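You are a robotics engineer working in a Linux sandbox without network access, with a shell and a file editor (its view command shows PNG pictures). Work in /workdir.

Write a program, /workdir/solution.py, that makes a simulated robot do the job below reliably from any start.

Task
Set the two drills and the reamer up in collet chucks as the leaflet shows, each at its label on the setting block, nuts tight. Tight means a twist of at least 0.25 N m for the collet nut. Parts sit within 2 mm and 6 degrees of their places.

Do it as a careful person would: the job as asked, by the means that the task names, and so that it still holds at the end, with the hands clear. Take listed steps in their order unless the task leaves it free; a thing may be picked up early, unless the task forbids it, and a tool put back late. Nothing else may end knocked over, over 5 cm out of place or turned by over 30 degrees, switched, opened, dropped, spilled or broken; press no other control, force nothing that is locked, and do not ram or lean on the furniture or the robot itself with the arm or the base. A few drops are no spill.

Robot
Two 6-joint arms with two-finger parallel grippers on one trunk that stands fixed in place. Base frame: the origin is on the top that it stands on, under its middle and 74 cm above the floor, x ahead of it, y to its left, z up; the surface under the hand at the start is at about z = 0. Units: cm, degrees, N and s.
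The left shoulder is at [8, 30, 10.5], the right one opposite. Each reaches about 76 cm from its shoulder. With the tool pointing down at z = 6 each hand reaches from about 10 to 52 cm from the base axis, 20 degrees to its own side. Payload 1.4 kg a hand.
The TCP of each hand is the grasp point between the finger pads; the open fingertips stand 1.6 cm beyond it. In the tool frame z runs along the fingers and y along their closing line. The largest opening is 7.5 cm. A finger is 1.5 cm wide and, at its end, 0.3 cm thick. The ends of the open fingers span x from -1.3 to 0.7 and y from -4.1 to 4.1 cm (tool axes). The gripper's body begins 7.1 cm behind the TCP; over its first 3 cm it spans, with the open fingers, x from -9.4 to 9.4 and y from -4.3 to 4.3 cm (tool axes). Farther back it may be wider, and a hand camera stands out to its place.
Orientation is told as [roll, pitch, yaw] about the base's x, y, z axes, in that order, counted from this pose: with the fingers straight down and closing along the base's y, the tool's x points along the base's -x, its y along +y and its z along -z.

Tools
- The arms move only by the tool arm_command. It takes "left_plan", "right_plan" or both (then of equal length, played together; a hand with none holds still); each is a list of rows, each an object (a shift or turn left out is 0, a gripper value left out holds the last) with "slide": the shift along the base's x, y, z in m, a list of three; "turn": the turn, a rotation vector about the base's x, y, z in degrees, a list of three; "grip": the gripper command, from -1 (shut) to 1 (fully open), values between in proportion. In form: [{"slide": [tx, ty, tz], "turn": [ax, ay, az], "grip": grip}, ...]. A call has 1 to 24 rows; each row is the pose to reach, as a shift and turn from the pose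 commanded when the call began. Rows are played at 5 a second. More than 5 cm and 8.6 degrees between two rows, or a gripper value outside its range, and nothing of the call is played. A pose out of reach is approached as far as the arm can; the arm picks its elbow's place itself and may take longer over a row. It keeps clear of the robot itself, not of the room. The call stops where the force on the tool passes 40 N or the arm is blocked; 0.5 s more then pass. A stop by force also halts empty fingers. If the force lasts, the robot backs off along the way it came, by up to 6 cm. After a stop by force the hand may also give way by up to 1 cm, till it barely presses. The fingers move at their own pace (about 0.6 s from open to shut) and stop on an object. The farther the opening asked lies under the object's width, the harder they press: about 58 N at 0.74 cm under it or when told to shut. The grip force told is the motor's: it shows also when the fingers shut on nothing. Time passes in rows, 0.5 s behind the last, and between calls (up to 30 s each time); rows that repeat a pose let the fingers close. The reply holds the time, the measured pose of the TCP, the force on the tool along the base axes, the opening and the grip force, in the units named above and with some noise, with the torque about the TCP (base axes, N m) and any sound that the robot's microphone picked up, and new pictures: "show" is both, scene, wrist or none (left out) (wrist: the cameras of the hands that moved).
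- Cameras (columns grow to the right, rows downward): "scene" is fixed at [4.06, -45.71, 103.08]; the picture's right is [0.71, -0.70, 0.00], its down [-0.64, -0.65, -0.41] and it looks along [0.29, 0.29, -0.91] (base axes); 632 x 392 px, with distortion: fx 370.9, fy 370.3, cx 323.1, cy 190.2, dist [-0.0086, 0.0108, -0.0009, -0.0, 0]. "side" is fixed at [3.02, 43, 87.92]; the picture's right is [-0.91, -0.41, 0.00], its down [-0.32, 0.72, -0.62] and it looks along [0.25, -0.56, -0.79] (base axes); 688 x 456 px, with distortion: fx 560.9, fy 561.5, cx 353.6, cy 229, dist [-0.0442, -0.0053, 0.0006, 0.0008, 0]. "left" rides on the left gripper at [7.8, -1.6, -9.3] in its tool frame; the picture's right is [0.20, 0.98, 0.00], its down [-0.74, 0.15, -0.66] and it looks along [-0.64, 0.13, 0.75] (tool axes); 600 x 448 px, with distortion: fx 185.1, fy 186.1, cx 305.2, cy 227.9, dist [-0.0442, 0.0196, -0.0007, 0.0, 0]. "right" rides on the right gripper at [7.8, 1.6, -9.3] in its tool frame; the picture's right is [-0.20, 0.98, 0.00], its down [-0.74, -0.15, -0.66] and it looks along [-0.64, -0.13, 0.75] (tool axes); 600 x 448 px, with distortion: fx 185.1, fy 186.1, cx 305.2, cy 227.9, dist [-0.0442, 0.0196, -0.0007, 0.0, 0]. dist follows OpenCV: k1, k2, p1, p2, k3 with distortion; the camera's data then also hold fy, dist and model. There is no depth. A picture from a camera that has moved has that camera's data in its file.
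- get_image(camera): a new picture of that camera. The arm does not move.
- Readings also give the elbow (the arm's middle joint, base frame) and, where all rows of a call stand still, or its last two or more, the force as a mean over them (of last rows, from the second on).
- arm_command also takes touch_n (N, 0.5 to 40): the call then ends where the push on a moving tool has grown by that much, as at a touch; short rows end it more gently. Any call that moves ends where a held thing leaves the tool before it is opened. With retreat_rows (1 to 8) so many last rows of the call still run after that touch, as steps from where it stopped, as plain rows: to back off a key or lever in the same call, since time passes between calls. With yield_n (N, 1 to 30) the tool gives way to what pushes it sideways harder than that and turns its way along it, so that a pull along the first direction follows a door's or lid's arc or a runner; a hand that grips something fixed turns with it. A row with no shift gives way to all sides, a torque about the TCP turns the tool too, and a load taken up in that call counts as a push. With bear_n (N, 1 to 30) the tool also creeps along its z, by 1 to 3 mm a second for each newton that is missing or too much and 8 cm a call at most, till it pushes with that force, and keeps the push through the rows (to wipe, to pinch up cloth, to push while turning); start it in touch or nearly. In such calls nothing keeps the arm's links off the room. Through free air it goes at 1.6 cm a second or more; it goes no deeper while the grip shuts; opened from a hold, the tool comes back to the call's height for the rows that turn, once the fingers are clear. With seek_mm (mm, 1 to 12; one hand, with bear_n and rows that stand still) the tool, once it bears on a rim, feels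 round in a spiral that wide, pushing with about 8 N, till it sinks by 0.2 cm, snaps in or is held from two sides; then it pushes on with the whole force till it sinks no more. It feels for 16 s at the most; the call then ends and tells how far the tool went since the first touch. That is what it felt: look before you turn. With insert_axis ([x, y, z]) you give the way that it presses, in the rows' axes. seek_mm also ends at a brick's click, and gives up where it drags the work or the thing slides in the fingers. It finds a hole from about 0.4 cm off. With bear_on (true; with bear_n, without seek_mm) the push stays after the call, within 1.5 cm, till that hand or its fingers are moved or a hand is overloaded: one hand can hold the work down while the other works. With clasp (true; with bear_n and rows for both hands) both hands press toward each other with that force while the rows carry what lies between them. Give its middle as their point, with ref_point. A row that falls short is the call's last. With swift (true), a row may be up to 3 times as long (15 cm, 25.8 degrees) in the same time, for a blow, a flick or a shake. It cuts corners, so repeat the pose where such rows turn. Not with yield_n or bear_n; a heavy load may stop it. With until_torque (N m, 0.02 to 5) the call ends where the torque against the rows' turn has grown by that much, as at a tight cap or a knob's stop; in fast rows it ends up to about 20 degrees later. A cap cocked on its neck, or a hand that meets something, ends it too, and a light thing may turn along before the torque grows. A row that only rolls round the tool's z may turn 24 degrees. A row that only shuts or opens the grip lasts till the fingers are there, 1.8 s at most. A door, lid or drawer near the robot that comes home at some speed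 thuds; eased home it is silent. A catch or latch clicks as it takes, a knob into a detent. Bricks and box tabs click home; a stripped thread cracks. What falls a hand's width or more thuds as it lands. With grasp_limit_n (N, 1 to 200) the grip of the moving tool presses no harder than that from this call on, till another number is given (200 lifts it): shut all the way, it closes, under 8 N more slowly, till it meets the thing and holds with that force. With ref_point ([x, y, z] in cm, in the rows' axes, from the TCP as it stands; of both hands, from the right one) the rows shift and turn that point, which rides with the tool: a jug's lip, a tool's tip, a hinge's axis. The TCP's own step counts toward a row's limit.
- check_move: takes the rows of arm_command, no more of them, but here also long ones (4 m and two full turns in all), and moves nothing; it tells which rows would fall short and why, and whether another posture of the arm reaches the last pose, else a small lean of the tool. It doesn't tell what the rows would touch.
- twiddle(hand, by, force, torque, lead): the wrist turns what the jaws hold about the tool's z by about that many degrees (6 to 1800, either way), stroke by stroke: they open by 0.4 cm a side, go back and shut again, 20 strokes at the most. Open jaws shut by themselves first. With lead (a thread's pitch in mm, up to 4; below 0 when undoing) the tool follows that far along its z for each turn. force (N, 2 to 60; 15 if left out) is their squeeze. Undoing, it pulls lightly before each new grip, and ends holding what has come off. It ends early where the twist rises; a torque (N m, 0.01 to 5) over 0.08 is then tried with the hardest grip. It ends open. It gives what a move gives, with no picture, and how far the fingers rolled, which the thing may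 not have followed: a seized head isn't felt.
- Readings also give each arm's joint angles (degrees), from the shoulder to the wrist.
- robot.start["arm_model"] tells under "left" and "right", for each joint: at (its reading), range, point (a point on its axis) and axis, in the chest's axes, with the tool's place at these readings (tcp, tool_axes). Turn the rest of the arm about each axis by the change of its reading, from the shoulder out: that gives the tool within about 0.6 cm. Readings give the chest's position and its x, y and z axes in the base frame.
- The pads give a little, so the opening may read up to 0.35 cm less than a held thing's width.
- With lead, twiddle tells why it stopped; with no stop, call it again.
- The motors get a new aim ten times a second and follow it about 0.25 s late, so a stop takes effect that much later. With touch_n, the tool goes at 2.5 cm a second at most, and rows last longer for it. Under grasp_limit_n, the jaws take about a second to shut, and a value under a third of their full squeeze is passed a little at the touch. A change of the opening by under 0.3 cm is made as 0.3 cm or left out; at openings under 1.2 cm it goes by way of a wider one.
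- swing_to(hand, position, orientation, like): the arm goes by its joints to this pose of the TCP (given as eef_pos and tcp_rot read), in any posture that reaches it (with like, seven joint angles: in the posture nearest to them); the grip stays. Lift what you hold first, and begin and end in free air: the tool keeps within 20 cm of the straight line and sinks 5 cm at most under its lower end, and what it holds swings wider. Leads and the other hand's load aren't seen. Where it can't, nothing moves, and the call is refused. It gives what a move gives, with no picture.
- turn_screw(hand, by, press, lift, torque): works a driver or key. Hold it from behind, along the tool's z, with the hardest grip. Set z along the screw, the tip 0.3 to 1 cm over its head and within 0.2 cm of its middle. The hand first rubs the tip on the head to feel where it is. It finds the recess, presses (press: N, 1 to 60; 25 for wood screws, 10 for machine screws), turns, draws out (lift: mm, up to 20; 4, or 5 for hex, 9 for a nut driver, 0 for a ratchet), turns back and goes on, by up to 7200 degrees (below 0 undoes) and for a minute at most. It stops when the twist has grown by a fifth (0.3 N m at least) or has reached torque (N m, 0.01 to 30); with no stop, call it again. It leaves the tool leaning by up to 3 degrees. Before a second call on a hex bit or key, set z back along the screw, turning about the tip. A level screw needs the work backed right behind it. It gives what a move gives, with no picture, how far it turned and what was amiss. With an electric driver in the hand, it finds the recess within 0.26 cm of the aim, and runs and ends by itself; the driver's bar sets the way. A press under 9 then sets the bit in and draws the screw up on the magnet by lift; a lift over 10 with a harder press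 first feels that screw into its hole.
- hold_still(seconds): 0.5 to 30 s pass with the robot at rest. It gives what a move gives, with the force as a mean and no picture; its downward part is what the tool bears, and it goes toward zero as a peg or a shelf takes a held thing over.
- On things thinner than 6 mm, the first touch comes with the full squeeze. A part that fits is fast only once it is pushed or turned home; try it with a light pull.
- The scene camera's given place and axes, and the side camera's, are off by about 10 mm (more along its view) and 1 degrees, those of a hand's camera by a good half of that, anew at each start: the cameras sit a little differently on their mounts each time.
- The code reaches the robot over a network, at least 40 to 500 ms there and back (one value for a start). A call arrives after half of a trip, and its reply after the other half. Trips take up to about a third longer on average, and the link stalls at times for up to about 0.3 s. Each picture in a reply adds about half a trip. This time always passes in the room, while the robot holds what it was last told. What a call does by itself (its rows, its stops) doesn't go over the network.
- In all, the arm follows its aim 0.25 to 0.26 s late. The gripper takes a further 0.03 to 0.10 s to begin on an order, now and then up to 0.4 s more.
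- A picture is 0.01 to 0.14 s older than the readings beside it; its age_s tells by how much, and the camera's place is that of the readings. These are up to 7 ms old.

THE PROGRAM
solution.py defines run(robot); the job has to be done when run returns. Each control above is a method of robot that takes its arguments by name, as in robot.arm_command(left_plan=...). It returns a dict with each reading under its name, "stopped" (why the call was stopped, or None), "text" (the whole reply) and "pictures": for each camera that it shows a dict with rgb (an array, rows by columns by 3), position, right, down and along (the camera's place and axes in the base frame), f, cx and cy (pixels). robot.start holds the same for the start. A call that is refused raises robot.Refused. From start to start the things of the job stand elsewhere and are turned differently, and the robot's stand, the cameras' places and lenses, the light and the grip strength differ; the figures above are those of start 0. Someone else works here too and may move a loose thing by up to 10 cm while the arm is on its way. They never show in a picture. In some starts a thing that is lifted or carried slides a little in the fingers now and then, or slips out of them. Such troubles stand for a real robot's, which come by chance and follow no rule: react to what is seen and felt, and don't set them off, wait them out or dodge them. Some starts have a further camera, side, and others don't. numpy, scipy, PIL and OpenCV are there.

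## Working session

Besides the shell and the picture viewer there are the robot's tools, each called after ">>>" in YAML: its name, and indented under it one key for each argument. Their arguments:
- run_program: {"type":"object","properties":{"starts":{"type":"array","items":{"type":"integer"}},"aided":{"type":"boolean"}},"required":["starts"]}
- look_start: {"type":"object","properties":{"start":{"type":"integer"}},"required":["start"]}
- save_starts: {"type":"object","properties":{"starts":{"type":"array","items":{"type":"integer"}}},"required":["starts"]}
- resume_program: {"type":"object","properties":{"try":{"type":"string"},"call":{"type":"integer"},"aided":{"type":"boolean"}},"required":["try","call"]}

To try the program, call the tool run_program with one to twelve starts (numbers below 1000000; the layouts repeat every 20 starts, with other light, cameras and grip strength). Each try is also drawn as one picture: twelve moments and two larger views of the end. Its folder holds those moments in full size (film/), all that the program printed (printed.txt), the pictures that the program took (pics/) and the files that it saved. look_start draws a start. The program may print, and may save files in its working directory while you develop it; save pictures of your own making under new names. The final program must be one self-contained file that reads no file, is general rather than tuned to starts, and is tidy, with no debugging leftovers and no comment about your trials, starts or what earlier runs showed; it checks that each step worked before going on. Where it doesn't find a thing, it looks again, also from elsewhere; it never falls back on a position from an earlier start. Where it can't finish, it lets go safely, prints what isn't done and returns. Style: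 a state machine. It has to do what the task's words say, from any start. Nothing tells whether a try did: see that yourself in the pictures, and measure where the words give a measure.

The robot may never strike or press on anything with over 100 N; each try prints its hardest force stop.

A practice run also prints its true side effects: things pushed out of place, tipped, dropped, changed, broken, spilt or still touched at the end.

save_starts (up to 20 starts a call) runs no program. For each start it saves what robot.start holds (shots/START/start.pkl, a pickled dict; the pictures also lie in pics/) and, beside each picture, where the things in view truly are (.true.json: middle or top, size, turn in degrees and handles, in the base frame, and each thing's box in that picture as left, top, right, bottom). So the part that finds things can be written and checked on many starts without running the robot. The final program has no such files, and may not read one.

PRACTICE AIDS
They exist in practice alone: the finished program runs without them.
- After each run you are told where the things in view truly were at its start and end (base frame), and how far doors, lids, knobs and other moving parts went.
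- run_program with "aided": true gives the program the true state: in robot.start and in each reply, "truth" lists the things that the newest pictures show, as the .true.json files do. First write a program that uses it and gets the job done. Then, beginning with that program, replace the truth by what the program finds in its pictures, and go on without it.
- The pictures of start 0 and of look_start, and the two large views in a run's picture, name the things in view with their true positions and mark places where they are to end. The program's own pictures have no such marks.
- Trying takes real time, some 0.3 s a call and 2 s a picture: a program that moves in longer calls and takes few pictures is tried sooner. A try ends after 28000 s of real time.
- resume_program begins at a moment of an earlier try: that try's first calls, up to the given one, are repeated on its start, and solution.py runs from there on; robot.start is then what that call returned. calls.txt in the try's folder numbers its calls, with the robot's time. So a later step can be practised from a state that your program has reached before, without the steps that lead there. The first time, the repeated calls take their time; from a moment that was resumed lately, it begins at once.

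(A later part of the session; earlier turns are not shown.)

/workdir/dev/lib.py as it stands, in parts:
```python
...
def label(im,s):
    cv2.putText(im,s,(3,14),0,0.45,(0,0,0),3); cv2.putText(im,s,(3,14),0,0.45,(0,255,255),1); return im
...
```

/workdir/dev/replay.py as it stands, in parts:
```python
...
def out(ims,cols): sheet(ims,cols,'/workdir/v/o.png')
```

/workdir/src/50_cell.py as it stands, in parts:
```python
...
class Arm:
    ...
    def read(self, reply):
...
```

```bash
cd /workdir; cat src/20_shapes.py; cat dev/replay.py dev/rp.py dev/rec.py dev/job.py dev/build.sh dev/brief.sh
```

```text
# ---------------------------------------------------------------- what things look like
# An outline is a list of rows: a point, the direction of the edge there (the inside lies
# to its left), and how the colour changes outward (zeros: in any way).
# A skin is a list of rows: a point, the way it faces, and the tint expected there.

ANY = (0, 0, 0)
BRIGHTENS = (0.58, 0.58, 0.58)
DARKENS = (-0.58, -0.58, -0.58)
CLEAR, SOLID, SHINY, LIGHT, DARK, RED, BLUE, YELLOW = range(8)
FADES = {RED: (-0.5, 0.6, 0.6), BLUE: (0.8, 0.5, -0.3), YELLOW: (-0.45, -0.1, 0.89)}


def line(a, b, count, change=ANY, trim=0.08):
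    a, b = np.array(a, float), np.array(b, float)
    shares = np.linspace(trim, 1 - trim, count)[:, None]
    return np.hstack([a + (b - a) * shares, np.tile(np.r_[unit(b - a), change], (count, 1))])


def ring(radius, z, count, change=ANY, centre=(0, 0), span=(0, 360)):
    a = (span[0] + (span[1] - span[0]) * (np.arange(count) + 0.5) / count) * DEG
    return np.c_[centre[0] + radius * np.cos(a), centre[1] + radius * np.sin(a), z + 0 * a,
                 -np.sin(a), np.cos(a), 0 * a, np.tile(change, (count, 1))]


def polygon(corners, spacing, change=ANY, trim=0.08):
    corners = np.array(corners, float)
    return np.vstack([line(a, b, int(norm(b - a) / spacing) + 2, change, trim)
                      for a, b in zip(corners, np.roll(corners, -1, 0))])


def rectangle(xs, ys, z, spacing, change=ANY, trim=0.08):
    corners = [(xs[0], ys[0], z), (xs[1], ys[0], z), (xs[1], ys[1], z), (xs[0], ys[1], z)]
    return polygon(corners, spacing, change, trim)


def flanks(eye, r0, z0, r1, z1, count, change=ANY):
    """The two sides of a cone's silhouette."""
    cosine = (r0 + (r1 - r0) / (z1 - z0) * (eye[2] - z0)) / max(np.hypot(eye[0], eye[1]), 1e-6)
    if abs(cosine) > 0.95:
        return np.zeros((0, 9))
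    sides = []
    for sign in (1, -1):
        a = np.arctan2(eye[1], eye[0]) + sign * np.arccos(cosine)
        ends = [(r * np.cos(a), r * np.sin(a), z) for r, z in ((r0, z0), (r1, z1))]
        sides.append(line(*ends[::sign], count, change, 0.12))
    return np.vstack(sides)


def face(rows, tint, facing=Z):
    """Skin at the points of an outline, all facing one way."""
    return np.c_[rows[:, :3], np.tile(np.r_[facing, tint], (len(rows), 1))]


def wall(rows, tint, rise=0):
    """Skin at the points of a level outline, facing outward and so many degrees upward."""
    facing = np.cross(rows[:, 3:6], Z) * np.cos(rise * DEG) + Z * np.sin(rise * DEG)
    return np.c_[rows[:, :3], facing, np.full(len(rows), tint)]


def sphere(count):
    z, a = np.linspace(-1, 1, count), np.arange(count) * 2.39996
    return np.c_[np.sqrt(1 - z * z) * np.cos(a), np.sqrt(1 - z * z) * np.sin(a), z]


SIGHT_LINES = sphere(160)


class Shape:
    """Solids, skin, fixed edges, round flanks, rims and patterned places; z is the axis, the origin at the foot."""

    def __init__(self, solids, skin, edges, cones=(), rims=(), marks=(), round=False):
        self.solids, self.cones, self.marks, self.round = solids, cones, marks, round
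        self.skin, self.edges = np.vstack(skin), np.vstack(edges)
        self.rims = np.vstack(rims) if rims else np.zeros((0, 9))
        self.corners = np.vstack([solid.corners for solid in solids])
        self.centre = (self.corners.min(0) + self.corners.max(0)) / 2
        self.reach = np.linalg.norm(self.corners - self.centre, axis=1).max()
        self.height = self.corners[:, 2].max()
        self.cloud = np.vstack([solid.cloud(np.interp(self.reach, (20, 25, 130), (0.6, 1.5, 2.5))) for solid in solids])
        self.shown = np.array([self.showing(way) for way in SIGHT_LINES], np.float32)

    def showing(self, way):
        """How much each point of the skin counts when seen from one direction."""
        points, halo = self.skin[:, :3], self.skin[:, 6] == CLEAR
        ends = points - way * 50 * halo[:, None] + way * 0.45 * ~halo[:, None]
        covered = np.any([np.where(halo, solid.hides(way * 900, ends, 0.15), solid.hides(way * 900, ends, -0.1))
                          for solid in self.solids], 0)
        return ~covered * np.where(halo, 1, np.maximum(self.skin[:, 3:6] @ way, 0))

    def outline(self, eye):
        """Rims count only where they are silhouette: the side faces one way, the end the other."""
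        outward = np.cross(self.rims[:, 3:6], Z)
        sight = eye - self.rims[:, :3]
        end_seen = sight[:, 2] * (self.rims[:, 2] - self.height / 2) > 0
        rims = self.rims[((outward * sight).sum(1) > 0) != end_seen].copy()
        rims[eye[2] < rims[:, 2], 3:6] *= -1
        return np.vstack([self.edges, rims] + [flanks(eye, *cone) for cone in self.cones])


SOCKET_PITCH, BLOCK_TOP = 8.5, 4.8
COLOURS = (RED, BLUE, YELLOW)
SHANK, CHUCK_LENGTH, COLLET_LENGTH, TOOL_LENGTH, NUT_HEIGHT = 4.0, 9.0, 3.5, 10.5, 2.5


class BlockShape(Shape):
    RAILS, RAIL_TOP = ((-2.92, -2.22), (2.22, 2.92)), 5.6

    def __init__(self):
        xs, ys, z = (-13, 13), (-4.95, 3.35), BLOCK_TOP
        solids = [Solid.box(xs, ys, (0, z)), Solid.box((-16.2, 16.2), (-2.6, 1.6), (0, 1.2))]
        solids += [Solid.box((-12.8, 12.8), rail, (z, self.RAIL_TOP)) for rail in self.RAILS]
        skin = [face(line((-12, y, self.RAIL_TOP), (12, y, self.RAIL_TOP), 5), DARK) for y in (-2.55, 2.55)]
        skin += [face(line((-12, 0, z), (12, 0, z), 6, trim=0), LIGHT), wall(rectangle((-14, 14), (-6, 4.4), z, 5), CLEAR, 45)]
        edges = [rectangle(xs, ys, z, 1.0)]
        for k, colour in enumerate(COLOURS):
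            x, y = (k - 1) * SOCKET_PITCH - 3.02, -3.94
            skin.append(face(ring(0.3, z, 8, centre=(x, y)), colour))
            edges.append(ring(1.02, z, 14, centre=((k - 1) * SOCKET_PITCH, 0)))
            edges.append(rectangle((x - 0.75, x + 0.75), (y - 0.82, y + 0.82), z, 0.6, FADES[colour], 0.2))
        super().__init__(solids, skin, edges, marks=[*solids[2:], Solid.box(xs, (-4.95, -2.9), (z - 0.1, z))])

    def outline(self, eye):
        rails = []
        for front, back in self.RAILS:
            low = BLOCK_TOP if eye[1] < front else self.RAIL_TOP
            high = BLOCK_TOP if eye[1] > back else self.RAIL_TOP
            rails += [line((-12.8, front, low), (12.8, front, low), 22, BRIGHTENS, 0.03),
                      line((12.8, back, high), (-12.8, back, high), 22, BRIGHTENS, 0.03)]
        return np.vstack([self.edges] + rails)


class ChuckShape(Shape):
    FLANGE_TOP = 5.5

    def __init__(self):
        half = np.arcsin(2.1 / 2.5) / DEG
        x, top = 2.5 * np.cos(half * DEG), self.FLANGE_TOP
        arcs = ((-half, half), (180 - half, 180 + half))
        self.flange = np.array([about(Z, a) @ X * 2.5 for arc in arcs for a in np.linspace(*arc, 7)])
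        solids = [Solid.cone(0.9, 0, 0.9, SHANK), Solid([*self.flange + Z * SHANK, *self.flange + Z * top]),
                  Solid.cone(1.6, top, 1.56, CHUCK_LENGTH)]
        skin = [wall(ring(1.5, 6.6, 10), SOLID), wall(ring(1.5, 8.3, 14), LIGHT), wall(ring(2.05, 4.8, 20), DARK),
                face(ring(1.95, 5.4, 14), DARK), face(ring(1.7, SHANK, 10), DARK, -Z), face(ring(1.35, 9, 8), SOLID),
                wall(ring(0.7, 0.7, 8), SHINY), wall(ring(0.7, 2.2, 8), SHINY)]
        skin += [wall(ring(*where, 10), CLEAR, rise) for *where, rise in
                 ((1.6, 2.4, 0), (1.0, -0.6, -60), (3.0, 3.9, 0), (3.0, 5.7, 0), (2.2, 7.7, 0), (1.8, 9.6, 45))]
        rims = [ring(2.5, z, 11, BRIGHTENS, span=arc) for z in (SHANK, top) for arc in arcs] + [ring(0.87, 0, 14)]
        rims += [line((s * x, s * 2.1, z), (-s * x, s * 2.1, z), 5, BRIGHTENS) for z in (SHANK, top) for s in (1, -1)]
        edges = [ring(1.53, CHUCK_LENGTH, 22), ring(1.24, CHUCK_LENGTH, 22, BRIGHTENS), ring(1.58, top, 16)]
        super().__init__(solids, skin, edges, [(1.6, top, 1.58, CHUCK_LENGTH, 8), (0.9, 0, 0.9, SHANK, 6)], rims)

    def outline(self, eye):
        """The flange's sides lie at the corners that stand out farthest."""
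        sights, sides = self.flange - eye * (1, 1, 0), []
        aside = np.cross(eye, sights)[:, 2] / np.linalg.norm(sights, axis=1)
        for corner, sign in ((aside.argmax(), 1), (aside.argmin(), -1)) if np.hypot(*eye[:2]) > 4 else ():
            ends = self.flange[corner] + np.outer((SHANK, self.FLANGE_TOP), Z)
            sides.append(line(*ends[::sign], 5, BRIGHTENS, 0.15))
        return np.vstack([super().outline(eye), *sides])


def collet_shape(bore, colour):
    solids = [Solid.cone(0.87, 0, 1.23, 2.5),
              Solid([*Solid.cone(1.23, 2.5, 1.26, 3.2).corners, *Solid.cone(1.26, 3.2, 1.12, COLLET_LENGTH).corners])]
    skin = [wall(ring((bore + 1.25) / 2, 3.45, 16), colour, 70), wall(ring(1.22, 2.85, 8), colour),
            wall(ring(0.85, 1.2, 10), SHINY), face(ring((bore + 0.95) / 2, 0, 12), LIGHT, -Z),
            wall(ring(1.6, 1.5, 10), CLEAR), wall(ring(1.6, 3.8, 12), CLEAR, 45)]
    fades = np.array(FADES[colour])
    edges = [ring(bore + 0.17, COLLET_LENGTH, 14, -fades), ring(1.12, COLLET_LENGTH, 22, fades),
             ring(1.26, 3.2, 22, -fades), ring(1.23, 2.48, 22, fades),
             ring(0.87, 0, 18), ring(bore + 0.02, 0, 12, DARKENS)]
    return Shape(solids, skin, edges, [(0.87, 0, 1.21, 2.4, 4)], round=True)


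def tool_shape(radius, tint):
    skin = [wall(ring(radius / 2, z, 6), tint) for z in np.arange(0.5, TOOL_LENGTH)]
    skin += [wall(ring(radius + 0.6, z, 8), CLEAR) for z in (1, 3, 5, 7, 9)]
    skin += [wall(ring(0.2, z, 3), CLEAR, rise) for z, rise in ((-0.6, -90), (TOOL_LENGTH + 0.6, 90))]
    return Shape([Solid.cone(radius, 0, radius, TOOL_LENGTH - 0.2, 8)], skin, [np.zeros((0, 9))],
                 [(radius, 0, radius, 5.5, 12), (radius, 5.5, radius, 10, 8)],
                 [ring(radius, 0, 12), ring(radius * 0.9, TOOL_LENGTH - 0.2, 12)], round=True)


def nut_shape():
    skin = [face(ring(1.5, 2.4, 14), DARK), face(ring(0.9, 2.4, 6), DARK), wall(ring(1.9, 1.2, 14), DARK),
            wall(ring(2.5, 2.7, 14), CLEAR, 45), wall(ring(2.5, -0.2, 14), CLEAR, -45), wall(ring(2.6, 1.2, 14), CLEAR)]
    skin.append(face(ring(1.8, 0, 14), DARK, -Z))
    edges = [ring(0.84, NUT_HEIGHT, 14), ring(1.6, 0, 26, DARKENS)]
    body = Solid([*Solid.cone(2.03, 0, 2.03, 2.35).corners, *Solid.cone(2.03, 2.35, 1.85, NUT_HEIGHT).corners[16:]])
    return Shape([body], skin, edges,
                 [(2.02, 0, 2.02, 2.35, 5, BRIGHTENS)], [ring(2.02, 0, 30, BRIGHTENS), ring(2.02, 2.35, 30)], round=True)


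def box_halo(xs, ys, top):
    xs, ys = np.add(xs, (-0.8, 0.8)), np.add(ys, (-0.8, 0.8))
    return np.vstack([wall(rectangle(xs, ys, top + 0.5, 3), CLEAR, 45), wall(rectangle(xs, ys, -0.3, 3), CLEAR, -45)])


CHUCK_HOLES = [vec(x, 0, 0.6) for x in (-7.74, 0, 7.74)]
COLLET_HOLES = [vec(x, -3, 0.45) for x in (-6.2, 0, 6.2)]
TOOL_HOLES = [vec(x, 3, 0.4) for x in (-6.2, 0, 6.2)]


def chuck_stand_shape():
    xs, ys, top = (-11, 11), (-3.5, 3.5), 4.6
    skin = [face(rectangle((-10.2, 10.2), (-2.7, 2.7), top, 2), LIGHT), box_halo(xs, ys, top),
            wall(rectangle(xs, ys, 1, 4), SOLID)]
    edges = [rectangle(xs, ys, top, 1.0), rectangle(xs, ys, 0, 1.5)]
    edges += [ring(1.06, top, 12, BRIGHTENS, hole) for hole in CHUCK_HOLES]
    return Shape([Solid.box(xs, ys, (0, top))], skin, edges)


def tool_stand_shape():
    xs, high, low = (-9.5, 9.5), 3.4, 1.53
    skin = [face(rectangle((-8.7, 8.7), (0.8, 4.7), high, 2.5), LIGHT), face(rectangle((-8.7, 8.7), (-4.8, -1.2), low, 2.5), LIGHT),
            box_halo(xs, (-5.5, 5.5), 2.5)]
    edges = [rectangle(xs, (0, 5.5), high, 1.2), rectangle(xs, (-5.5, 0), low, 1.2)]
    edges += [ring(1.08, low, 12, BRIGHTENS, hole) for hole in COLLET_HOLES]
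    return Shape([Solid.box(xs, (0, 5.5), (0, high)), Solid.box(xs, (-5.5, 5.5), (0, low))], skin, edges)


def leaflet_shape():
    sheet = np.array([(-21, -9.65, 0), (21, -9.65, 0), (21, 3.6, 26.5), (-21, 3.6, 26.5)])
    inner = sheet.mean(0) + (sheet - sheet.mean(0)) * 0.92
    skin = [face(polygon(inner, 4), LIGHT, unit(vec(0, -2, 1))), wall(line((-21, -11, 0), (21, -11, 0), 14), CLEAR, -45)]
    skin += [wall(line((x, -9 if x > 0 else -5, 1), (x, -5 if x > 0 else -9, 1), 4), CLEAR) for x in (-22.3, 22.3)]
    corners = np.array([*sheet, (-21, 9.65, 0), (21, 9.65, 0)])
    return Shape([Solid(corners)], skin, [polygon(sheet, 1.5)], marks=[Solid(corners * 1.07)])


def robot_stand_shape():
    solids = [Solid.cone(5, 0, 4.6, 12), Solid([*Solid.cone(3.5, 10, 3.5, 11).corners, *Solid.cone(3.5, 69, 3.5, 70).corners - 20 * X])]
    for side in SIDES.values():
        solids += [Solid(Solid.box((-4, 4), (-10.2, 10.2), (0, 1)).corners + foot(side)),
                   Solid(Solid.cone(4.6, 0, 4.6, 8).corners + foot(side))]
    return obstacle(solids)


def obstacle(solids):
    return Shape(solids, [np.zeros((0, 7))], [np.zeros((0, 9))])


ROBOT_STAND, WALL = robot_stand_shape(), obstacle([Solid.box((-130, 130), (0, 0.5), (0, 50))])
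BLOCK, CHUCK, NUT = BlockShape(), ChuckShape(), nut_shape()
CHUCK_STAND, TOOL_STAND, LEAFLET = chuck_stand_shape(), tool_stand_shape(), leaflet_shape()
TOOL_RADII = (0.6, 0.4, 0.5)
COLLETS = [collet_shape(radius, colour) for radius, colour in zip(TOOL_RADII, COLOURS)]
TOOLS = [tool_shape(radius, tint) for radius, tint in zip(TOOL_RADII, (YELLOW, DARK, LIGHT))]


@dataclass(frozen=True)
class Hold:
    """How the pads take a part."""
    height: float      # where on its axis
    depth: float       # how far beyond the TCP that is
    width: float       # the opening there
    roll: float = 0.0  # a right angle for closing along the axis
    play: float = 2.1  # how much wider the fingers come

    @property
    def opening(self):
        return self.width + self.play

    def fits(self, width):
        return abs(width - self.width) < 0.2 + 0.08 * self.width

    def grasp(self, azimuth, pitch):
        """The tool's pose in the part's frame, leaning from its axis toward the azimuth."""
        R = about(Z, azimuth) @ about(Y, -pitch) @ about(Z, self.roll) @ DOWN
        return Pose(Z * self.height - R[:, 2] * self.depth, R)


@dataclass(eq=False)
class Kind:
    """A kind of part: how it is held, and how it sits in a chuck."""
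    name: str
    shape: Shape
    holds: tuple       # the first is the one for setting it in
    seat: float        # the height of its foot above the chuck's foot
    entry: float       # how far above its seat it meets what it goes into
    least: float       # the likeness from which a picture from afar is taken to show it
    sure: float        # the rating from which close pictures are


NUT_HOLD = Hold(1.5, 0.8, 4.05)
CHUCK_HOLDS = Hold(7.6, 0.35, 3.18), Hold(4.75, 0.2, 4.6), Hold(2.2, 0.3, 1.75)
COLLET_HOLDS = Hold(3.1, 0.8, 2.45), Hold(2.3, 0.8, 2.42), Hold(COLLET_LENGTH / 2, 0.8, COLLET_LENGTH, 90)
CHUCK_KIND = Kind('chuck', CHUCK, CHUCK_HOLDS, 0.0, SHANK, 0.5, 0.76)
NUT_KIND = Kind('nut', NUT, (NUT_HOLD, Hold(NUT_HEIGHT / 2, 1.5, NUT_HEIGHT, 90)), 8.56, 7.6, 0.55, 0.72)
COLLET_KINDS = [Kind(size + ' collet', shape, COLLET_HOLDS, 6.65, 2.35, 0.38, 0.54)
                for size, shape in zip(('large', 'small', 'medium'), COLLETS)]
TOOL_KINDS = [Kind(name, shape, tuple(Hold(height, 0.0, 2 * radius - 0.12) for height in (6.8, 4.0, 9.3, 1.2)),
                   5.65, 4.5, 0.3, 0.92)
              for name, shape, radius in zip(('spot drill', 'twist drill', 'reamer'), TOOLS, TOOL_RADII)]
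STEPS = ([CHUCK_KIND] * 3, COLLET_KINDS, TOOL_KINDS, [NUT_KIND] * 3)


class HandShape:
    """The gripper in the tool frame; the left one mirrors the right."""
    # Finger (-1 or 1), the ends of a silhouette edge, points on it, least opening that shows it.
    EDGES = ((-1, (0.77, -2.0, -4.64), (0.77, -0.68, -1.47), 10, 0),
             (-1, (0.75, -0.54, -0.72), (0.76, -0.21, 1.08), 5, 0),
             (-1, (0.63, -2.29, -6.51), (0.65, -2.27, -5.1), 5, 0),
             (-1, (-1.15, -0.01, 0.71), (-4.85, -0.23, -3.4), 10, 3),
             (-1, (0.61, -0.07, 1.42), (0.5, -0.05, 1.48), 2, 3),
             (1, (0.74, 0.19, 1.08), (0.73, 0.52, -0.73), 5, 0),
             (1, (0.75, 0.67, -1.48), (0.77, 2.39, -5.66), 12, 0),
             (1, (-6.05, 0.22, -4.68), (-1.1, -0.1, 0.71), 10, 6),
             (1, (0.6, -0.05, 1.42), (0.7, 0.1, 1.35), 2, 3),
             (1, (0.0, 2.29, -6.27), (-3.0, 2.32, -6.25), 6, 6))
    TIP = Solid([(0.75, 0, 1.55), (0.75, 0.2, 1.55), (-0.4, 0, 1.55), (-0.4, 0.2, 1.55),
                 (0.75, 0, -1.1), (0.75, 0.6, -1.1), (-2.8, 0, -1.1), (-2.8, 0.6, -1.1)])
    ROOT = Solid([(0.75, 0, -1.1), (0.75, 0.6, -1.1), (-2.8, 0, -1.1), (-2.8, 0.6, -1.1),
                  (0.75, 2.4, -5.3), (-6.6, 2.4, -5.3), (-6.6, 0, -5.3),
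                  (0.75, 0, -7.2), (0.75, 2.4, -7.2), (-8, 0, -7.2), (-8, 2.4, -7.2)])
    BODY = (Solid.box((-9.5, 0.8), (-4.4, 4.4), (-10.2, -6.3)), Solid.box((-7.5, -1.3), (-3.1, 3.1), (-20, -10)))

    BALLS = np.array([(0, 0, -2), (-4, 0, -7), (6, 0, -9.3)])

    def __init__(self, side):
        self.mirror = vec(1, -side, 1)
        self.camera = Solid([*Solid.box((5.9, 9.8), (-0.3, 3.5), (-11.6, -7.5)).corners * self.mirror,
                             *Solid.box((0, 1), (-1, 1), (-13, -9)).corners])
        self.width = 7.5
        self.solids = ()

    def outline(self, eye):
        rows = []
        for finger, a, b, count, least in self.EDGES:
            if self.width >= least:
                ends = (np.array([b, a]) + finger * self.width / 2 * Y) * self.mirror
                rows.append(line(*ends[::int(self.mirror[1])], count, BRIGHTENS, 0))
        return np.vstack(rows)

    def extremes(self, width):
        """The corners of the fingertips, and those of all the rest."""
        tips, roots = (np.vstack([(solid.corners + width / 2 * Y) * (1, sign, 1) for sign in (1, -1)])
                       for solid in (self.TIP, self.ROOT))
        return tips, np.vstack([roots, self.camera.corners, *(solid.corners for solid in self.BODY)])

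    def gaps(self, points, width):
        """How far points given in the tool frame are from the gripper."""
        folded = np.c_[points[:, 0], np.abs(points[:, 1]) - width / 2, points[:, 2]]
        return np.min([solid.distance(folded) for solid in (self.TIP, self.ROOT)] +
                      [solid.distance(points) for solid in (*self.BODY, self.camera)], 0)

    def hides(self, eye, points, grow):
        hidden = np.any([solid.hides(eye, points, grow) for solid in self.BODY], 0)
        for finger in (1, -1):
            flip, shift = vec(1, finger, 1), self.width / 2 * Y
            for solid in (self.TIP, self.ROOT):
                hidden |= solid.hides(eye * flip - shift, points * flip - shift, grow)
        return hidden


# offline replay of a logged run from a checkpoint
exec(open('/workdir/dev/lib.py').read())
os.makedirs('/tmp/rp',exist_ok=True); os.chdir('/tmp/rp')
exec(open('/workdir/dev/rec.py').read())
_out=sys.stdout
class Stop(Exception): pass
class Replay:
    class Refused(Exception): pass
    def __init__(s,run,call): s.L=load(run); s.i=call; s.start=s.L[call][2]; s.until=10**9
    def __getattr__(s,name):
        def call(**kw):
            s.i+=1
            if s.i>s.until or s.i>=len(s.L): raise Stop()
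            n,k,o=s.L[s.i]
            if n!=name: raise Stop('diverged at %d: %s vs %s'%(s.i,name,n))
            return o
        return call
def at(run,call):
    LOG.clear(); rp=Replay(run,call); r=Rec(rp)
    job=restore(r,run,call); job.robot=job.cell.robot=r; job.cell.take(r.start); return job,rp
def cks(run): return sorted(int(os.path.basename(f)[:-4]) for f in glob.glob('/workdir/runs/%s/ck/*.pkl'%run))
def seen(run,call):
    """job at the last checkpoint before the call, with the arms and picture of that call (no measurements)"""
    job,rp=at(run,max(c for c in cks(run) if c<call))
    for i in range(rp.i+1,call+1):
        if 'time' in rp.L[i][2]: job.cell.take(dict(rp.L[i][2],pictures=rp.L[i][2].get('pictures') if i==call else None)); LOG.append(rp.L[i])
    return job
def out(ims,cols): sheet(ims,cols,'/workdir/v/o.png')
# rp.py RUN call steps : replay some steps with notes
exec(open('/workdir/dev/replay.py').read())
exec(open('/workdir/dev/job.py').read())
def again(run,call,steps):
    job,rp=at(run,call); BASE[0]=call
    try:
        for i in range(steps): note('==',job.state.name); job.step()
    except Stop as e: print('stop',e)
    return job
if __name__=='__main__':
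    for a in sys.argv[1:]:
        r,c,n=a.split(':'); print(r); again(r,int(c),int(n))
import pickle, traceback, os, glob, time
LOG=[]; BASE=[0]
_out=open('notes.txt','w')
np.set_printoptions(precision=2, suppress=True, linewidth=250)
def callno(): return len(LOG)-1+BASE[0]
def note(*a):
    print('[%d]'%callno(),*[round(float(x),2) if isinstance(x,(float,np.floating)) else x for x in a],file=_out,flush=True)
def _strip(o):
    o=dict(o)
    if o.get('pictures'): o['pictures']={c:{k:v for k,v in p.items() if k!='rgb'} for c,p in o['pictures'].items()}
    return o
class Rec:
    def __init__(self, robot):
        self._r = robot; LOG.append(('start', {}, _strip(robot.start))); self.start = robot.start; self.Refused = robot.Refused
    def __getattr__(self, name):
        f = getattr(self._r, name)
        def call(**kw):
            try: out = f(**kw)
            except self.Refused as e:
                LOG.append((name,kw,{'refused':str(e)})); note('REFUSED',e); raise
            LOG.append((name, kw, _strip(out)))
            if out.get('stopped'): note('   stopped:',out['stopped'][:90])
            if 'heard' in out.get('text',''): note('   ',[l for l in out['text'].split('\n') if 'heard' in l])
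            return out
        return call
def _consts():
    c={}
    for n,v in list(globals().items()):
        if n.isupper() and isinstance(v,(Shape,Kind)): c[n]=v
        if n.isupper() and isinstance(v,list) and v and isinstance(v[0],(Shape,Kind)): c.update({n+str(i):x for i,x in enumerate(v)})
    for n,v in list(c.items()):
        for i,h in enumerate(getattr(v,'holds',())): c[n+'.hold%d'%i]=h
    c.update({n:v for n,v in globals().items() if isinstance(v,type) and v.__module__==Pose.__module__})
    c.update({'State.'+s.name:s for s in State})
    return c
def checkpoint(obj):
    ids={id(v):n for n,v in _consts().items()}
    class P(pickle.Pickler):
        def persistent_id(s,o):
            if isinstance(o,Rec): return 'robot'
            if isinstance(o,View): return 'view'
            return ids.get(id(o))
    os.makedirs('ck',exist_ok=True)
    with open('ck/%d.pkl'%callno(),'wb') as f: P(f).dump(obj)
def restore(r,run,call):
    c=_consts(); c['robot']=r; c['view']=None; BASE[0]=call
    class U(pickle.Unpickler):
        def persistent_load(s,n): return c[n]
    return U(open(glob.glob('/workdir/runs/%s/ck/%d.pkl'%(run,call))[0],'rb')).load()
def save_log():
    pickle.dump([('skip',{},{})]*BASE[0]+LOG, open('log.pkl', 'wb'))
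def last(): return [o for n,k,o in LOG[-4:] if 'time' in o and 'right_width' in o][-1]
def st(arm,tag=''):
    o=last(); note(tag,'p',arm.pose.p,'w',arm.width,'F',arm.force,'T',arm.torque)
def truth(name,near):
    T=next((o['truth'] for n,k,o in LOG[::-1] if o.get('truth')),[])
    ts=[t for t in T if t['name']==name]
    if ts:
        t=min(ts,key=lambda t:norm(near-t['centre'])); return 'true-est %s yaw %s tilt %s'%(np.array(t['centre'])-near,t['yaw'],t['tilt'])
    return ''
def desc(part):
    return '%s %s yaw %.1f tilt %.1f %s'%(part.name,part.centre,bearing(part.pose.R[:,0]),angle(part.pose.axis,Z),truth('collet '+part.name if part.name in('chuck','nut') else part.name,part.centre))
def run(robot):
    r = Rec(robot)
    try: main(r)
    except Exception: traceback.print_exc(); traceback.print_exc(file=_out)
    finally: save_log(); _out.close()
RESUME=None; LIMIT=None
def _wrap(cls,name,after):
    f=getattr(cls,name)
    def g(self,*a,**k):
        out=f(self,*a,**k); after(self,out,*a,**k); return out
    setattr(cls,name,g)
def _fit(f): return 'sup %.2f len %d off %.1f'%(f.support,f.length,norm(f.offset)) if f else 'NOFIT'
_wrap(Cell,'track',lambda s,o,view,thing,*a,**k: note('  track',view.camera.name[0],desc(thing),_fit(o)))
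def _load(s,o,*a,**k): note('  load',np.round(s.move.seat.misfit(s.move.part),2),o if o is not None else '','F',s.move.arm.force,'w',s.move.arm.width)
for _n in ('line_up','depth'): _wrap(Job,_n,_load)
_wrap(Job,'seek',lambda s,o,mm: note('!seek',mm,o))
_wrap(Job,'back_out',lambda s,o: note('!back',desc(s.move.part)))
_wrap(Job,'watch',lambda s,o: note('  watch',s.watcher and s.watcher.camera.pose.p-s.move.seat.place))
_wrap(Job,'tighten',lambda s,o: note('  turned',[(round(p.turned),p.tight) for p in s.chart.parts[9:]]))
_wrap(Scout,'compare',lambda s,o,v: note('  hints',s.hints))
_wrap(Scout,'accept',lambda s,o,part,*a: note('  accept',desc(part),part.flutes))
_wrap(Chart,'resemblance',lambda s,o,view,part: note('  resemblance',part.name,o))
_wrap(Scout,'examine',lambda s,o,place,views: note('  examine',place,len(views),o[0],o[1].name,o[2]@o[1].shape.centre,'tilt %.0f'%angle(o[2].axis,Z)))
_wrap(Job,'peer_at',lambda s,o,point,d,views: note('  peer',point,'from',views and views[-1].eye))
_wrap(Planner,'destination',lambda s,o,m,g: o and o.seat is not m.seat and note('!other seat',o.seat.station,bool(o.seat.carrier)))
def _moved(s,o,*a,**k):
    if k.get('touch_n') or k.get('until_torque') and o['stopped'] or k.get('bear_n'): st(s,'  play')
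_wrap(Arm,'play',_moved)
_wrap(Arm,'grip',lambda s,o,*a,**k: st(s,'  grip'))
_print=print
def print(*a,**k):
    if 'file' not in k: note('!!',*a)
    _print(*a,**k)
def main(r):
    if r.start['time']>1:
        job=restore(r,*RESUME); job.robot=job.cell.robot=r; job.cell.take(r.start)
    else: job=Job(r)
    while job.state:
        checkpoint(job); s=job.state; t=time.process_time()
        note('==',s.name,'t=%.0f'%last()['time'],'cpu=%.0f'%t)
        job.step()
        if s.name in('SURVEY','SEARCH') and job.state is not State.SEARCH:
            for th in job.cell.things[1:]: note('   ',desc(th))
        if s is State.CHOOSE and job.state is State.APPROACH:
            m=job.move; note('   plan',m.arm.name,desc(m.part),'->',m.seat.station,'pitch %.0f'%np.degrees(np.arctan2(-m.grasp.R[2,0],-m.grasp.R[2,2])),'tilt %.0f'%angle(m.taking().axis,-Z))
        save_log()
        if LIMIT and LIMIT(job): break
    import resource; note('END t=%.0f cpu=%.0f rss=%d'%(last()['time'],time.process_time(),resource.getrusage(0).ru_maxrss/1000))
#!/bin/bash
# build.sh job.py ['python line' ...] -> solution.py with recorder ; build.sh final -> clean
cd /workdir
if [ "$1" = final ]; then cat src/*.py > solution.py; else cat src/*.py dev/rec.py dev/$1 > solution.py; shift; for l in "$@"; do echo "$l" >> solution.py; done; fi
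python3 -m py_compile solution.py
#!/bin/bash
# brief.sh RUN [from to] : compact notes
awk -v a=${2:-0} -v b=${3:-99999} '{n=substr($1,2,length($1)-2)+0} n>=a&&n<=b' /workdir/runs/$1/notes.txt | grep -v '^\[[0-9]*\]     [a-z]' | sed -e 's/  */ /g' -e 's/true-est/T/' -e 's/\[ /[/g' -e 's/ \]/]/g' -e 's/stopped in row/row/' -e 's/ cpu=[0-9]*$//' | cut -c1-${W:-150}
```

```bash
cd /workdir; cat dev/lib.py dev/sub.py dev/strip.py; W=170 dev/brief.sh 022_start112 0 60 | head -90
```

```text
# loads src/*.py into this namespace + debug helpers
import os; os.environ['OPENBLAS_NUM_THREADS']='1'
import glob as _g, sys, pickle, time
for _f in sorted(_g.glob('/workdir/src/*.py')):
    exec(compile(open(_f).read(), _f, 'exec'))
sys.path.insert(0,'/workdir/dev')
from mos import load, sheet
np.set_printoptions(precision=2, suppress=True, linewidth=200)
class Fake:
    def __init__(self, start): self.start = start
def overlay(cell, view, things, k=2, crop=None, pad=25):
    im = np.clip(view.image*1.25,0,255).astype(np.uint8)[:, :, ::-1]
    allu=[]
    pts=[]
    for t in things:
        P = view.camera.pose.inverse @ t.pose
        e = t.shape.outline(P.local(np.zeros(3)))
        e = e[view.frames(P @ e[:, :3])]
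        if not len(e): continue
        h = cell.hidden(view.camera, t.pose @ e[:, :3], [t])
        for s in getattr(t.shape,'solids',[]): h |= s.hides(P.local(np.zeros(3)), e[:, :3], -0.07)
        u = view.pixels(P @ e[~h, :3]); pts.append(u)
        u2 = view.pixels(P @ (e[~h, :3]+0.01*e[~h,3:6])); 
        if crop is t: allu.append(view.pixels(P @ e[:, :3]))
    x0=y0=0
    if allu:
        a=np.vstack(allu); c=(a.min(0)+a.max(0))/2; r=(a.max(0)-a.min(0)).max()/2+pad
        x0,y0=(c-r).astype(int); n=int(2*r)
        im=cv2.copyMakeBorder(im,400,400,400,400,0)[y0+400:y0+400+n,x0+400:x0+400+n]
        k=k/n
    im = cv2.resize(im, None, fx=k, fy=k, interpolation=cv2.INTER_CUBIC)
    for u in pts:
        for x, y in u: cv2.circle(im, (int(((x-x0+.5)*k-.5)*8), int(((y-y0+.5)*k-.5)*8)), 9, (0,255,0), -1, cv2.LINE_AA, 3)
    return im
def label(im,s):
    cv2.putText(im,s,(3,14),0,0.45,(0,0,0),3); cv2.putText(im,s,(3,14),0,0.45,(0,255,255),1); return im
SHAPES={'collet chuck':CHUCK,'collet nut':NUT,'large collet':COLLETS[0],'small collet':COLLETS[1],'medium collet':COLLETS[2],'spot drill':TOOLS[0],'twist drill':TOOLS[1],'reamer':TOOLS[2],'chuck stand':CHUCK_STAND,'drill stand':TOOL_STAND,'leaflet':LEAFLET}
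def truth_of(log):
    T={}
    for n,k,o in log:
        for t in o.get('truth',[]): T[(t['name'],tuple(t['centre']))]=t
    return list(T.values())
def true_pose(t):
    s=SHAPES[t['name']]
    return Pose(np.array(t['centre'])-Z*(s.height/2 if s is not NUT else 1.3), about(Z,t['yaw']))
def sub(p,*pairs):
    p='/workdir/src/'+p if not p.startswith('/') else p
    s=open(p).read()
    for a,b in pairs:
        assert a in s,(p,a)
        s=s.replace(a,b)
    open(p,'w').write(s)
def between(p,a,b,new):
    p='/workdir/src/'+p if not p.startswith('/') else p
    s=open(p).read(); i=s.index(a); j=s.index(b,i+1) if b else len(s)
    open(p,'w').write(s[:i]+new+s[j:])
# strip.py RUN:call:steps ... : replay and overlay the final belief on each wrist picture
exec(open('/workdir/dev/replay.py').read())
exec(open('/workdir/dev/job.py').read())
if not os.environ.get('V'): _out=open('/dev/null','w')
IMS=[]; JOB=[None]; K=int(os.environ.get('K',300))
def snap():
    job=JOB[0]
    if not job or not job.move: return
    m=job.move; v=job.cell.views.get(m.arm.name)
    if v is None or getattr(v,'_done',0): return
    v._done=1; im=v.image; v.image=(np.clip(im,0,400)/255)**0.7*210
    things=[m.part]+job.chart.stack(m.seat.station)
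    try: IMS.append(label(overlay(job.cell,v,things if not os.environ.get('RAW') else things,k=K,crop=m.part,pad=int(os.environ.get('PAD',25))),'%s %d'%(JOB[1][-3:],callno())))
    except Exception as e: print(e)
    v.image=im
_g=Rec.__getattr__
def _gg(s,name):
    f=_g(s,name)
    def c(**k):
        snap(); return f(**k)
    return c
Rec.__getattr__=_gg
for a in sys.argv[1:]:
    r,c,n=a.split(':'); JOB[:]=[None]; job,rp=at(r,int(c)); JOB[:]=[job,r]; BASE[0]=int(c)
    try:
        for i in range(int(n)): note('==',job.state.name); job.step()
    except Stop as e: print('stop',e)
    snap()
out(IMS[:int(os.environ.get('N',24))],int(os.environ.get('C',5)))
[0] == SURVEY t=0
[9] hints []
[9] == SEARCH t=26
[9] == INSPECT t=26
[10] peer [33.09 -31.6 1.13] from [24.64 -30.24 24.25]
[11] peer [33.09 -31.6 1.13] from [22.34 -47.34 16.98]
[11] examine [33.09 -31.6 1.13] 2 -0.1 small collet [36.69 -34.9 1.75] tilt 180
[13] peer [36.69 -34.9 1.75] from [42.05 -28.01 24.97]
[15] peer [36.69 -34.9 1.75] from [36.88 -43.59 24.95]
[15] examine [36.69 -34.9 1.75] 4 -0.07 small collet [38.79 -35.5 1.75] tilt 180
[15] == SEARCH t=68
[16] peer [10. 20. 0.] from [12.38 -0.39 18.35]
[16] == SEARCH t=84
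[20] peer [10. -40. 0.] from [14.4 -12.65 15.78]
[20] == SEARCH t=104
[21] peer [10. -20. 0.] from [11.33 -0.58 17.75]
[21] == SEARCH t=109
[24] peer [6. -44. 0.] from [8.76 -35.77 26.16]
[24] == SEARCH t=122
[26] peer [10. 34. 0.] from [22.5 9.52 15.31]
[26] == SEARCH t=134
[28] peer [18. -74. 0.] from [16.63 -59.08 23.05]
[28] == SEARCH t=147
[29] peer [60. -18. 0.] from [40.08 -23.57 18.41]
[29] == SEARCH t=154
[30] peer [4. -4. 0.] from [14.84 -14.83 23.12]
[30] == SEARCH t=161
[30] == INSPECT t=161
[31] peer [34.27 -29.02 1.13] from [28.9 -35.84 24.12]
[33] peer [34.27 -29.02 1.13] from [34.05 -20.39 24.24]
[33] examine [34.27 -29.02 1.13] 2 -0.14 small collet [30.67 -31.72 1.12] tilt 82
[34] peer [30.67 -31.72 1.12] from [12.24 -36.93 16.94]
[35] peer [30.67 -31.72 1.12] from [30.93 -40.59 24.23]
[35] examine [30.67 -31.72 1.12] 4 -0.07 small collet [28.27 -31.12 1.12] tilt 82
[35] accept small collet [29.03 -31.8 1.05] yaw 175.1 tilt 83.0 T [1.47 -26.7 0.75] yaw -47.0 tilt 0 0.0
[35] == SEARCH t=187
[35] == CHOOSE t=187
[35] plan right chuck [44.3 -11.45 4.5] yaw 33.0 tilt 0.0 T [-0.1 0.45 0.] yaw -173.0 tilt 0 -> 2 pitch 15 tilt 15
[35] == APPROACH t=187
[36] track r chuck [44.46 -11.14 4.5] yaw 12.6 tilt 0.6 T [-0.26 0.14 0.] yaw -173.0 tilt 0 sup 0.45 len 391 off 1.9
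[36] resemblance chuck 0.6
[36] == CHOOSE t=202
[36] plan right chuck [44.46 -11.14 4.5] yaw 12.6 tilt 0.6 T [-0.26 0.14 0.] yaw -173.0 tilt 0 -> 2 pitch 15 tilt 16
[36] == APPROACH t=202
[37] track r chuck [44.16 -10.97 4.51] yaw 11.6 tilt 0.6 T [0.04 -0.03 -0.01] yaw -173.0 tilt 0 sup 0.52 len 390 off 2.5
[37] resemblance chuck 0.69
[37] == GRASP t=208
[38] track r chuck [44.07 -10.94 4.52] yaw 10.3 tilt 0.5 T [0.13 -0.06 -0.02] yaw -173.0 tilt 0 sup 0.59 len 439 off 2.7
[38] resemblance chuck 0.63
[39] play p [44.1 -10.89 8.01] w 5.3 F [0.14 -0.52 0.33] T [0.01 -0.03 0.02]
[40] grip p [44.04 -10.87 7.87] w 3.17 F [-0.84 -0.75 0.29] T [-0.01 -0.03 0.02]
[41] track r chuck [44.01 -10.92 6.66] yaw 7.7 tilt 1.8 T [0.09 -0.18 0.04] yaw -173.0 tilt 1 sup 0.60 len 398 off 3.2
[41] == CARRY t=215
[42] track r chuck [30.52 -26.26 10.94] yaw -89.7 tilt 1.2 T [0.08 0.16 0.26] yaw 90.0 tilt 1 sup 0.57 len 396 off 1.5
[42] == INSERT t=220
[44] load [0.07 4.39 0.38] F [0.26 -0.12 -3.83] w 3.17
[45] play p [30.73 -26.46 8.56] w 3.17 F [2.1 -0.2 1.9] T [0.01 0.11 0.08]
[45] load [0.46 -0.15 1.06] 4.15 F [2.1 -0.2 1.9] w 3.17
[45] == RELEASE t=227
[46] grip p [30.71 -26.4 8.54] w 5.28 F [1.04 0.19 0.4] T [-0.02 0.01 0.]
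[47] track r chuck [30.74 -26.52 5.27] yaw -89.5 tilt 0.1 T [0.26 0.02 0.03] yaw 90.0 tilt 0 sup 0.59 len 352 off 1.3
[47] == CHOOSE t=230
[47] plan left chuck [44.3 26.2 4.5] yaw -36.0 tilt 0.0 T [-0.3 0.3 0.] yaw -89.0 tilt 0 -> 1 pitch 35 tilt 35
[47] == APPROACH t=230
[49] track l chuck [43.98 26.43 4.41] yaw 95.6 tilt 1.8 T [0.02 0.07 0.09] yaw -89.0 tilt 0 sup 0.66 len 412 off 1.8
[49] resemblance chuck 0.69
[49] == CHOOSE t=238
[49] plan left chuck [54.8 11.65 4.5] yaw 0.0 tilt 0.0 T [-0.3 0.35 0.] yaw 126.0 tilt 0 -> 1 pitch 35 tilt 35
[49] == APPROACH t=238
[50] track l chuck [54.55 11.96 4.47] yaw 125.9 tilt 1.6 T [-0.05 0.04 0.03] yaw 126.0 tilt 0 sup 0.70 len 413 off 1.4
[50] resemblance chuck 0.67
[50] == CHOOSE t=242
[50] plan left chuck [54.55 11.96 4.47] yaw 125.9 tilt 1.6 T [-0.05 0.04 0.03] yaw 126.0 tilt 0 -> 1 pitch 35 tilt 34
[50] == APPROACH t=242
[51] track l chuck [54.52 11.9 4.48] yaw 126.0 tilt 1.3 T [-0.02 0.1 0.02] yaw 126.0 tilt 0 sup 0.61 len 414 off 1.6
[51] resemblance chuck 0.7
[51] == GRASP t=246
[52] track l chuck [54.53 11.88 4.48] yaw 126.3 tilt 1.3 T [-0.03 0.12 0.02] yaw 126.0 tilt 0 sup 0.61 len 460 off 2.2
[52] resemblance chuck 0.62
[53] play p [54.36 11.87 7.97] w 5.26 F [-1.45 0.68 -0.12] T [0.01 0.04 0.01]
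[54] grip p [54.37 11.83 7.87] w 3.14 F [-0.44 0.21 0.2] T [0.01 -0.06 -0.02]
[55] track l chuck [53.67 12.21 6.49] yaw 127.5 tilt 3.5 T [0.03 0.09 -0.19] yaw 126.0 tilt 2 sup 0.58 len 422 off 2.9
[55] == CARRY t=253
[56] track l chuck [30.7 -17.56 10.51] yaw 89.4 tilt 1.0 T [0.2 0.16 0.09] yaw 87.0 tilt 1 sup 0.55 len 431 off 1.3
[56] == INSERT t=257
[58] load [0.03 4.42 0.28] F [-0.3 1.2 -4.92] w 3.14
[59] stopped: row 6 (left hand): the force on the tool changed by as much as was asked; the c
[59] play p [30.54 -17.77 11.88] w 3.14 F [-0.4 1.8 -4.5] T [-0.06 -0.1 -0.03]
[59] load [0.25 3.4 0.27] 0.6 F [-0.4 1.8 -4.5] w 3.14
[60] stopped: row 7 (left hand): the force on the tool changed by as much as was asked; the c
```

```bash
cd /workdir; ls runs/022_start112/ runs/022_start112/pics | head -30; cat > dev/m1.py <<'E'
exec(open('/workdir/dev/replay.py').read())
ims=[]
for f in sorted(glob.glob('/workdir/runs/022_start112/pics/*.png'))[:14]:
    im=cv2.imread(f); ims.append(label(cv2.resize(im,(450,336)),os.path.basename(f)))
out(ims[:12],4)
E
python3 dev/m1.py
```

```text
runs/022_start112/:
calls.txt
ck
film
film.png
log.pkl
notes.txt
pics
printed.txt
solution.py

runs/022_start112/pics:
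000_left.json
000_left.png
000_right.json
000_right.png
000_scene.json
000_scene.png
000_side.json
000_side.png
001_right.json
001_right.png
002_right.json
002_right.png
004_right.json
004_right.png
007_left.json
007_left.png
008_left.json
008_left.png
```

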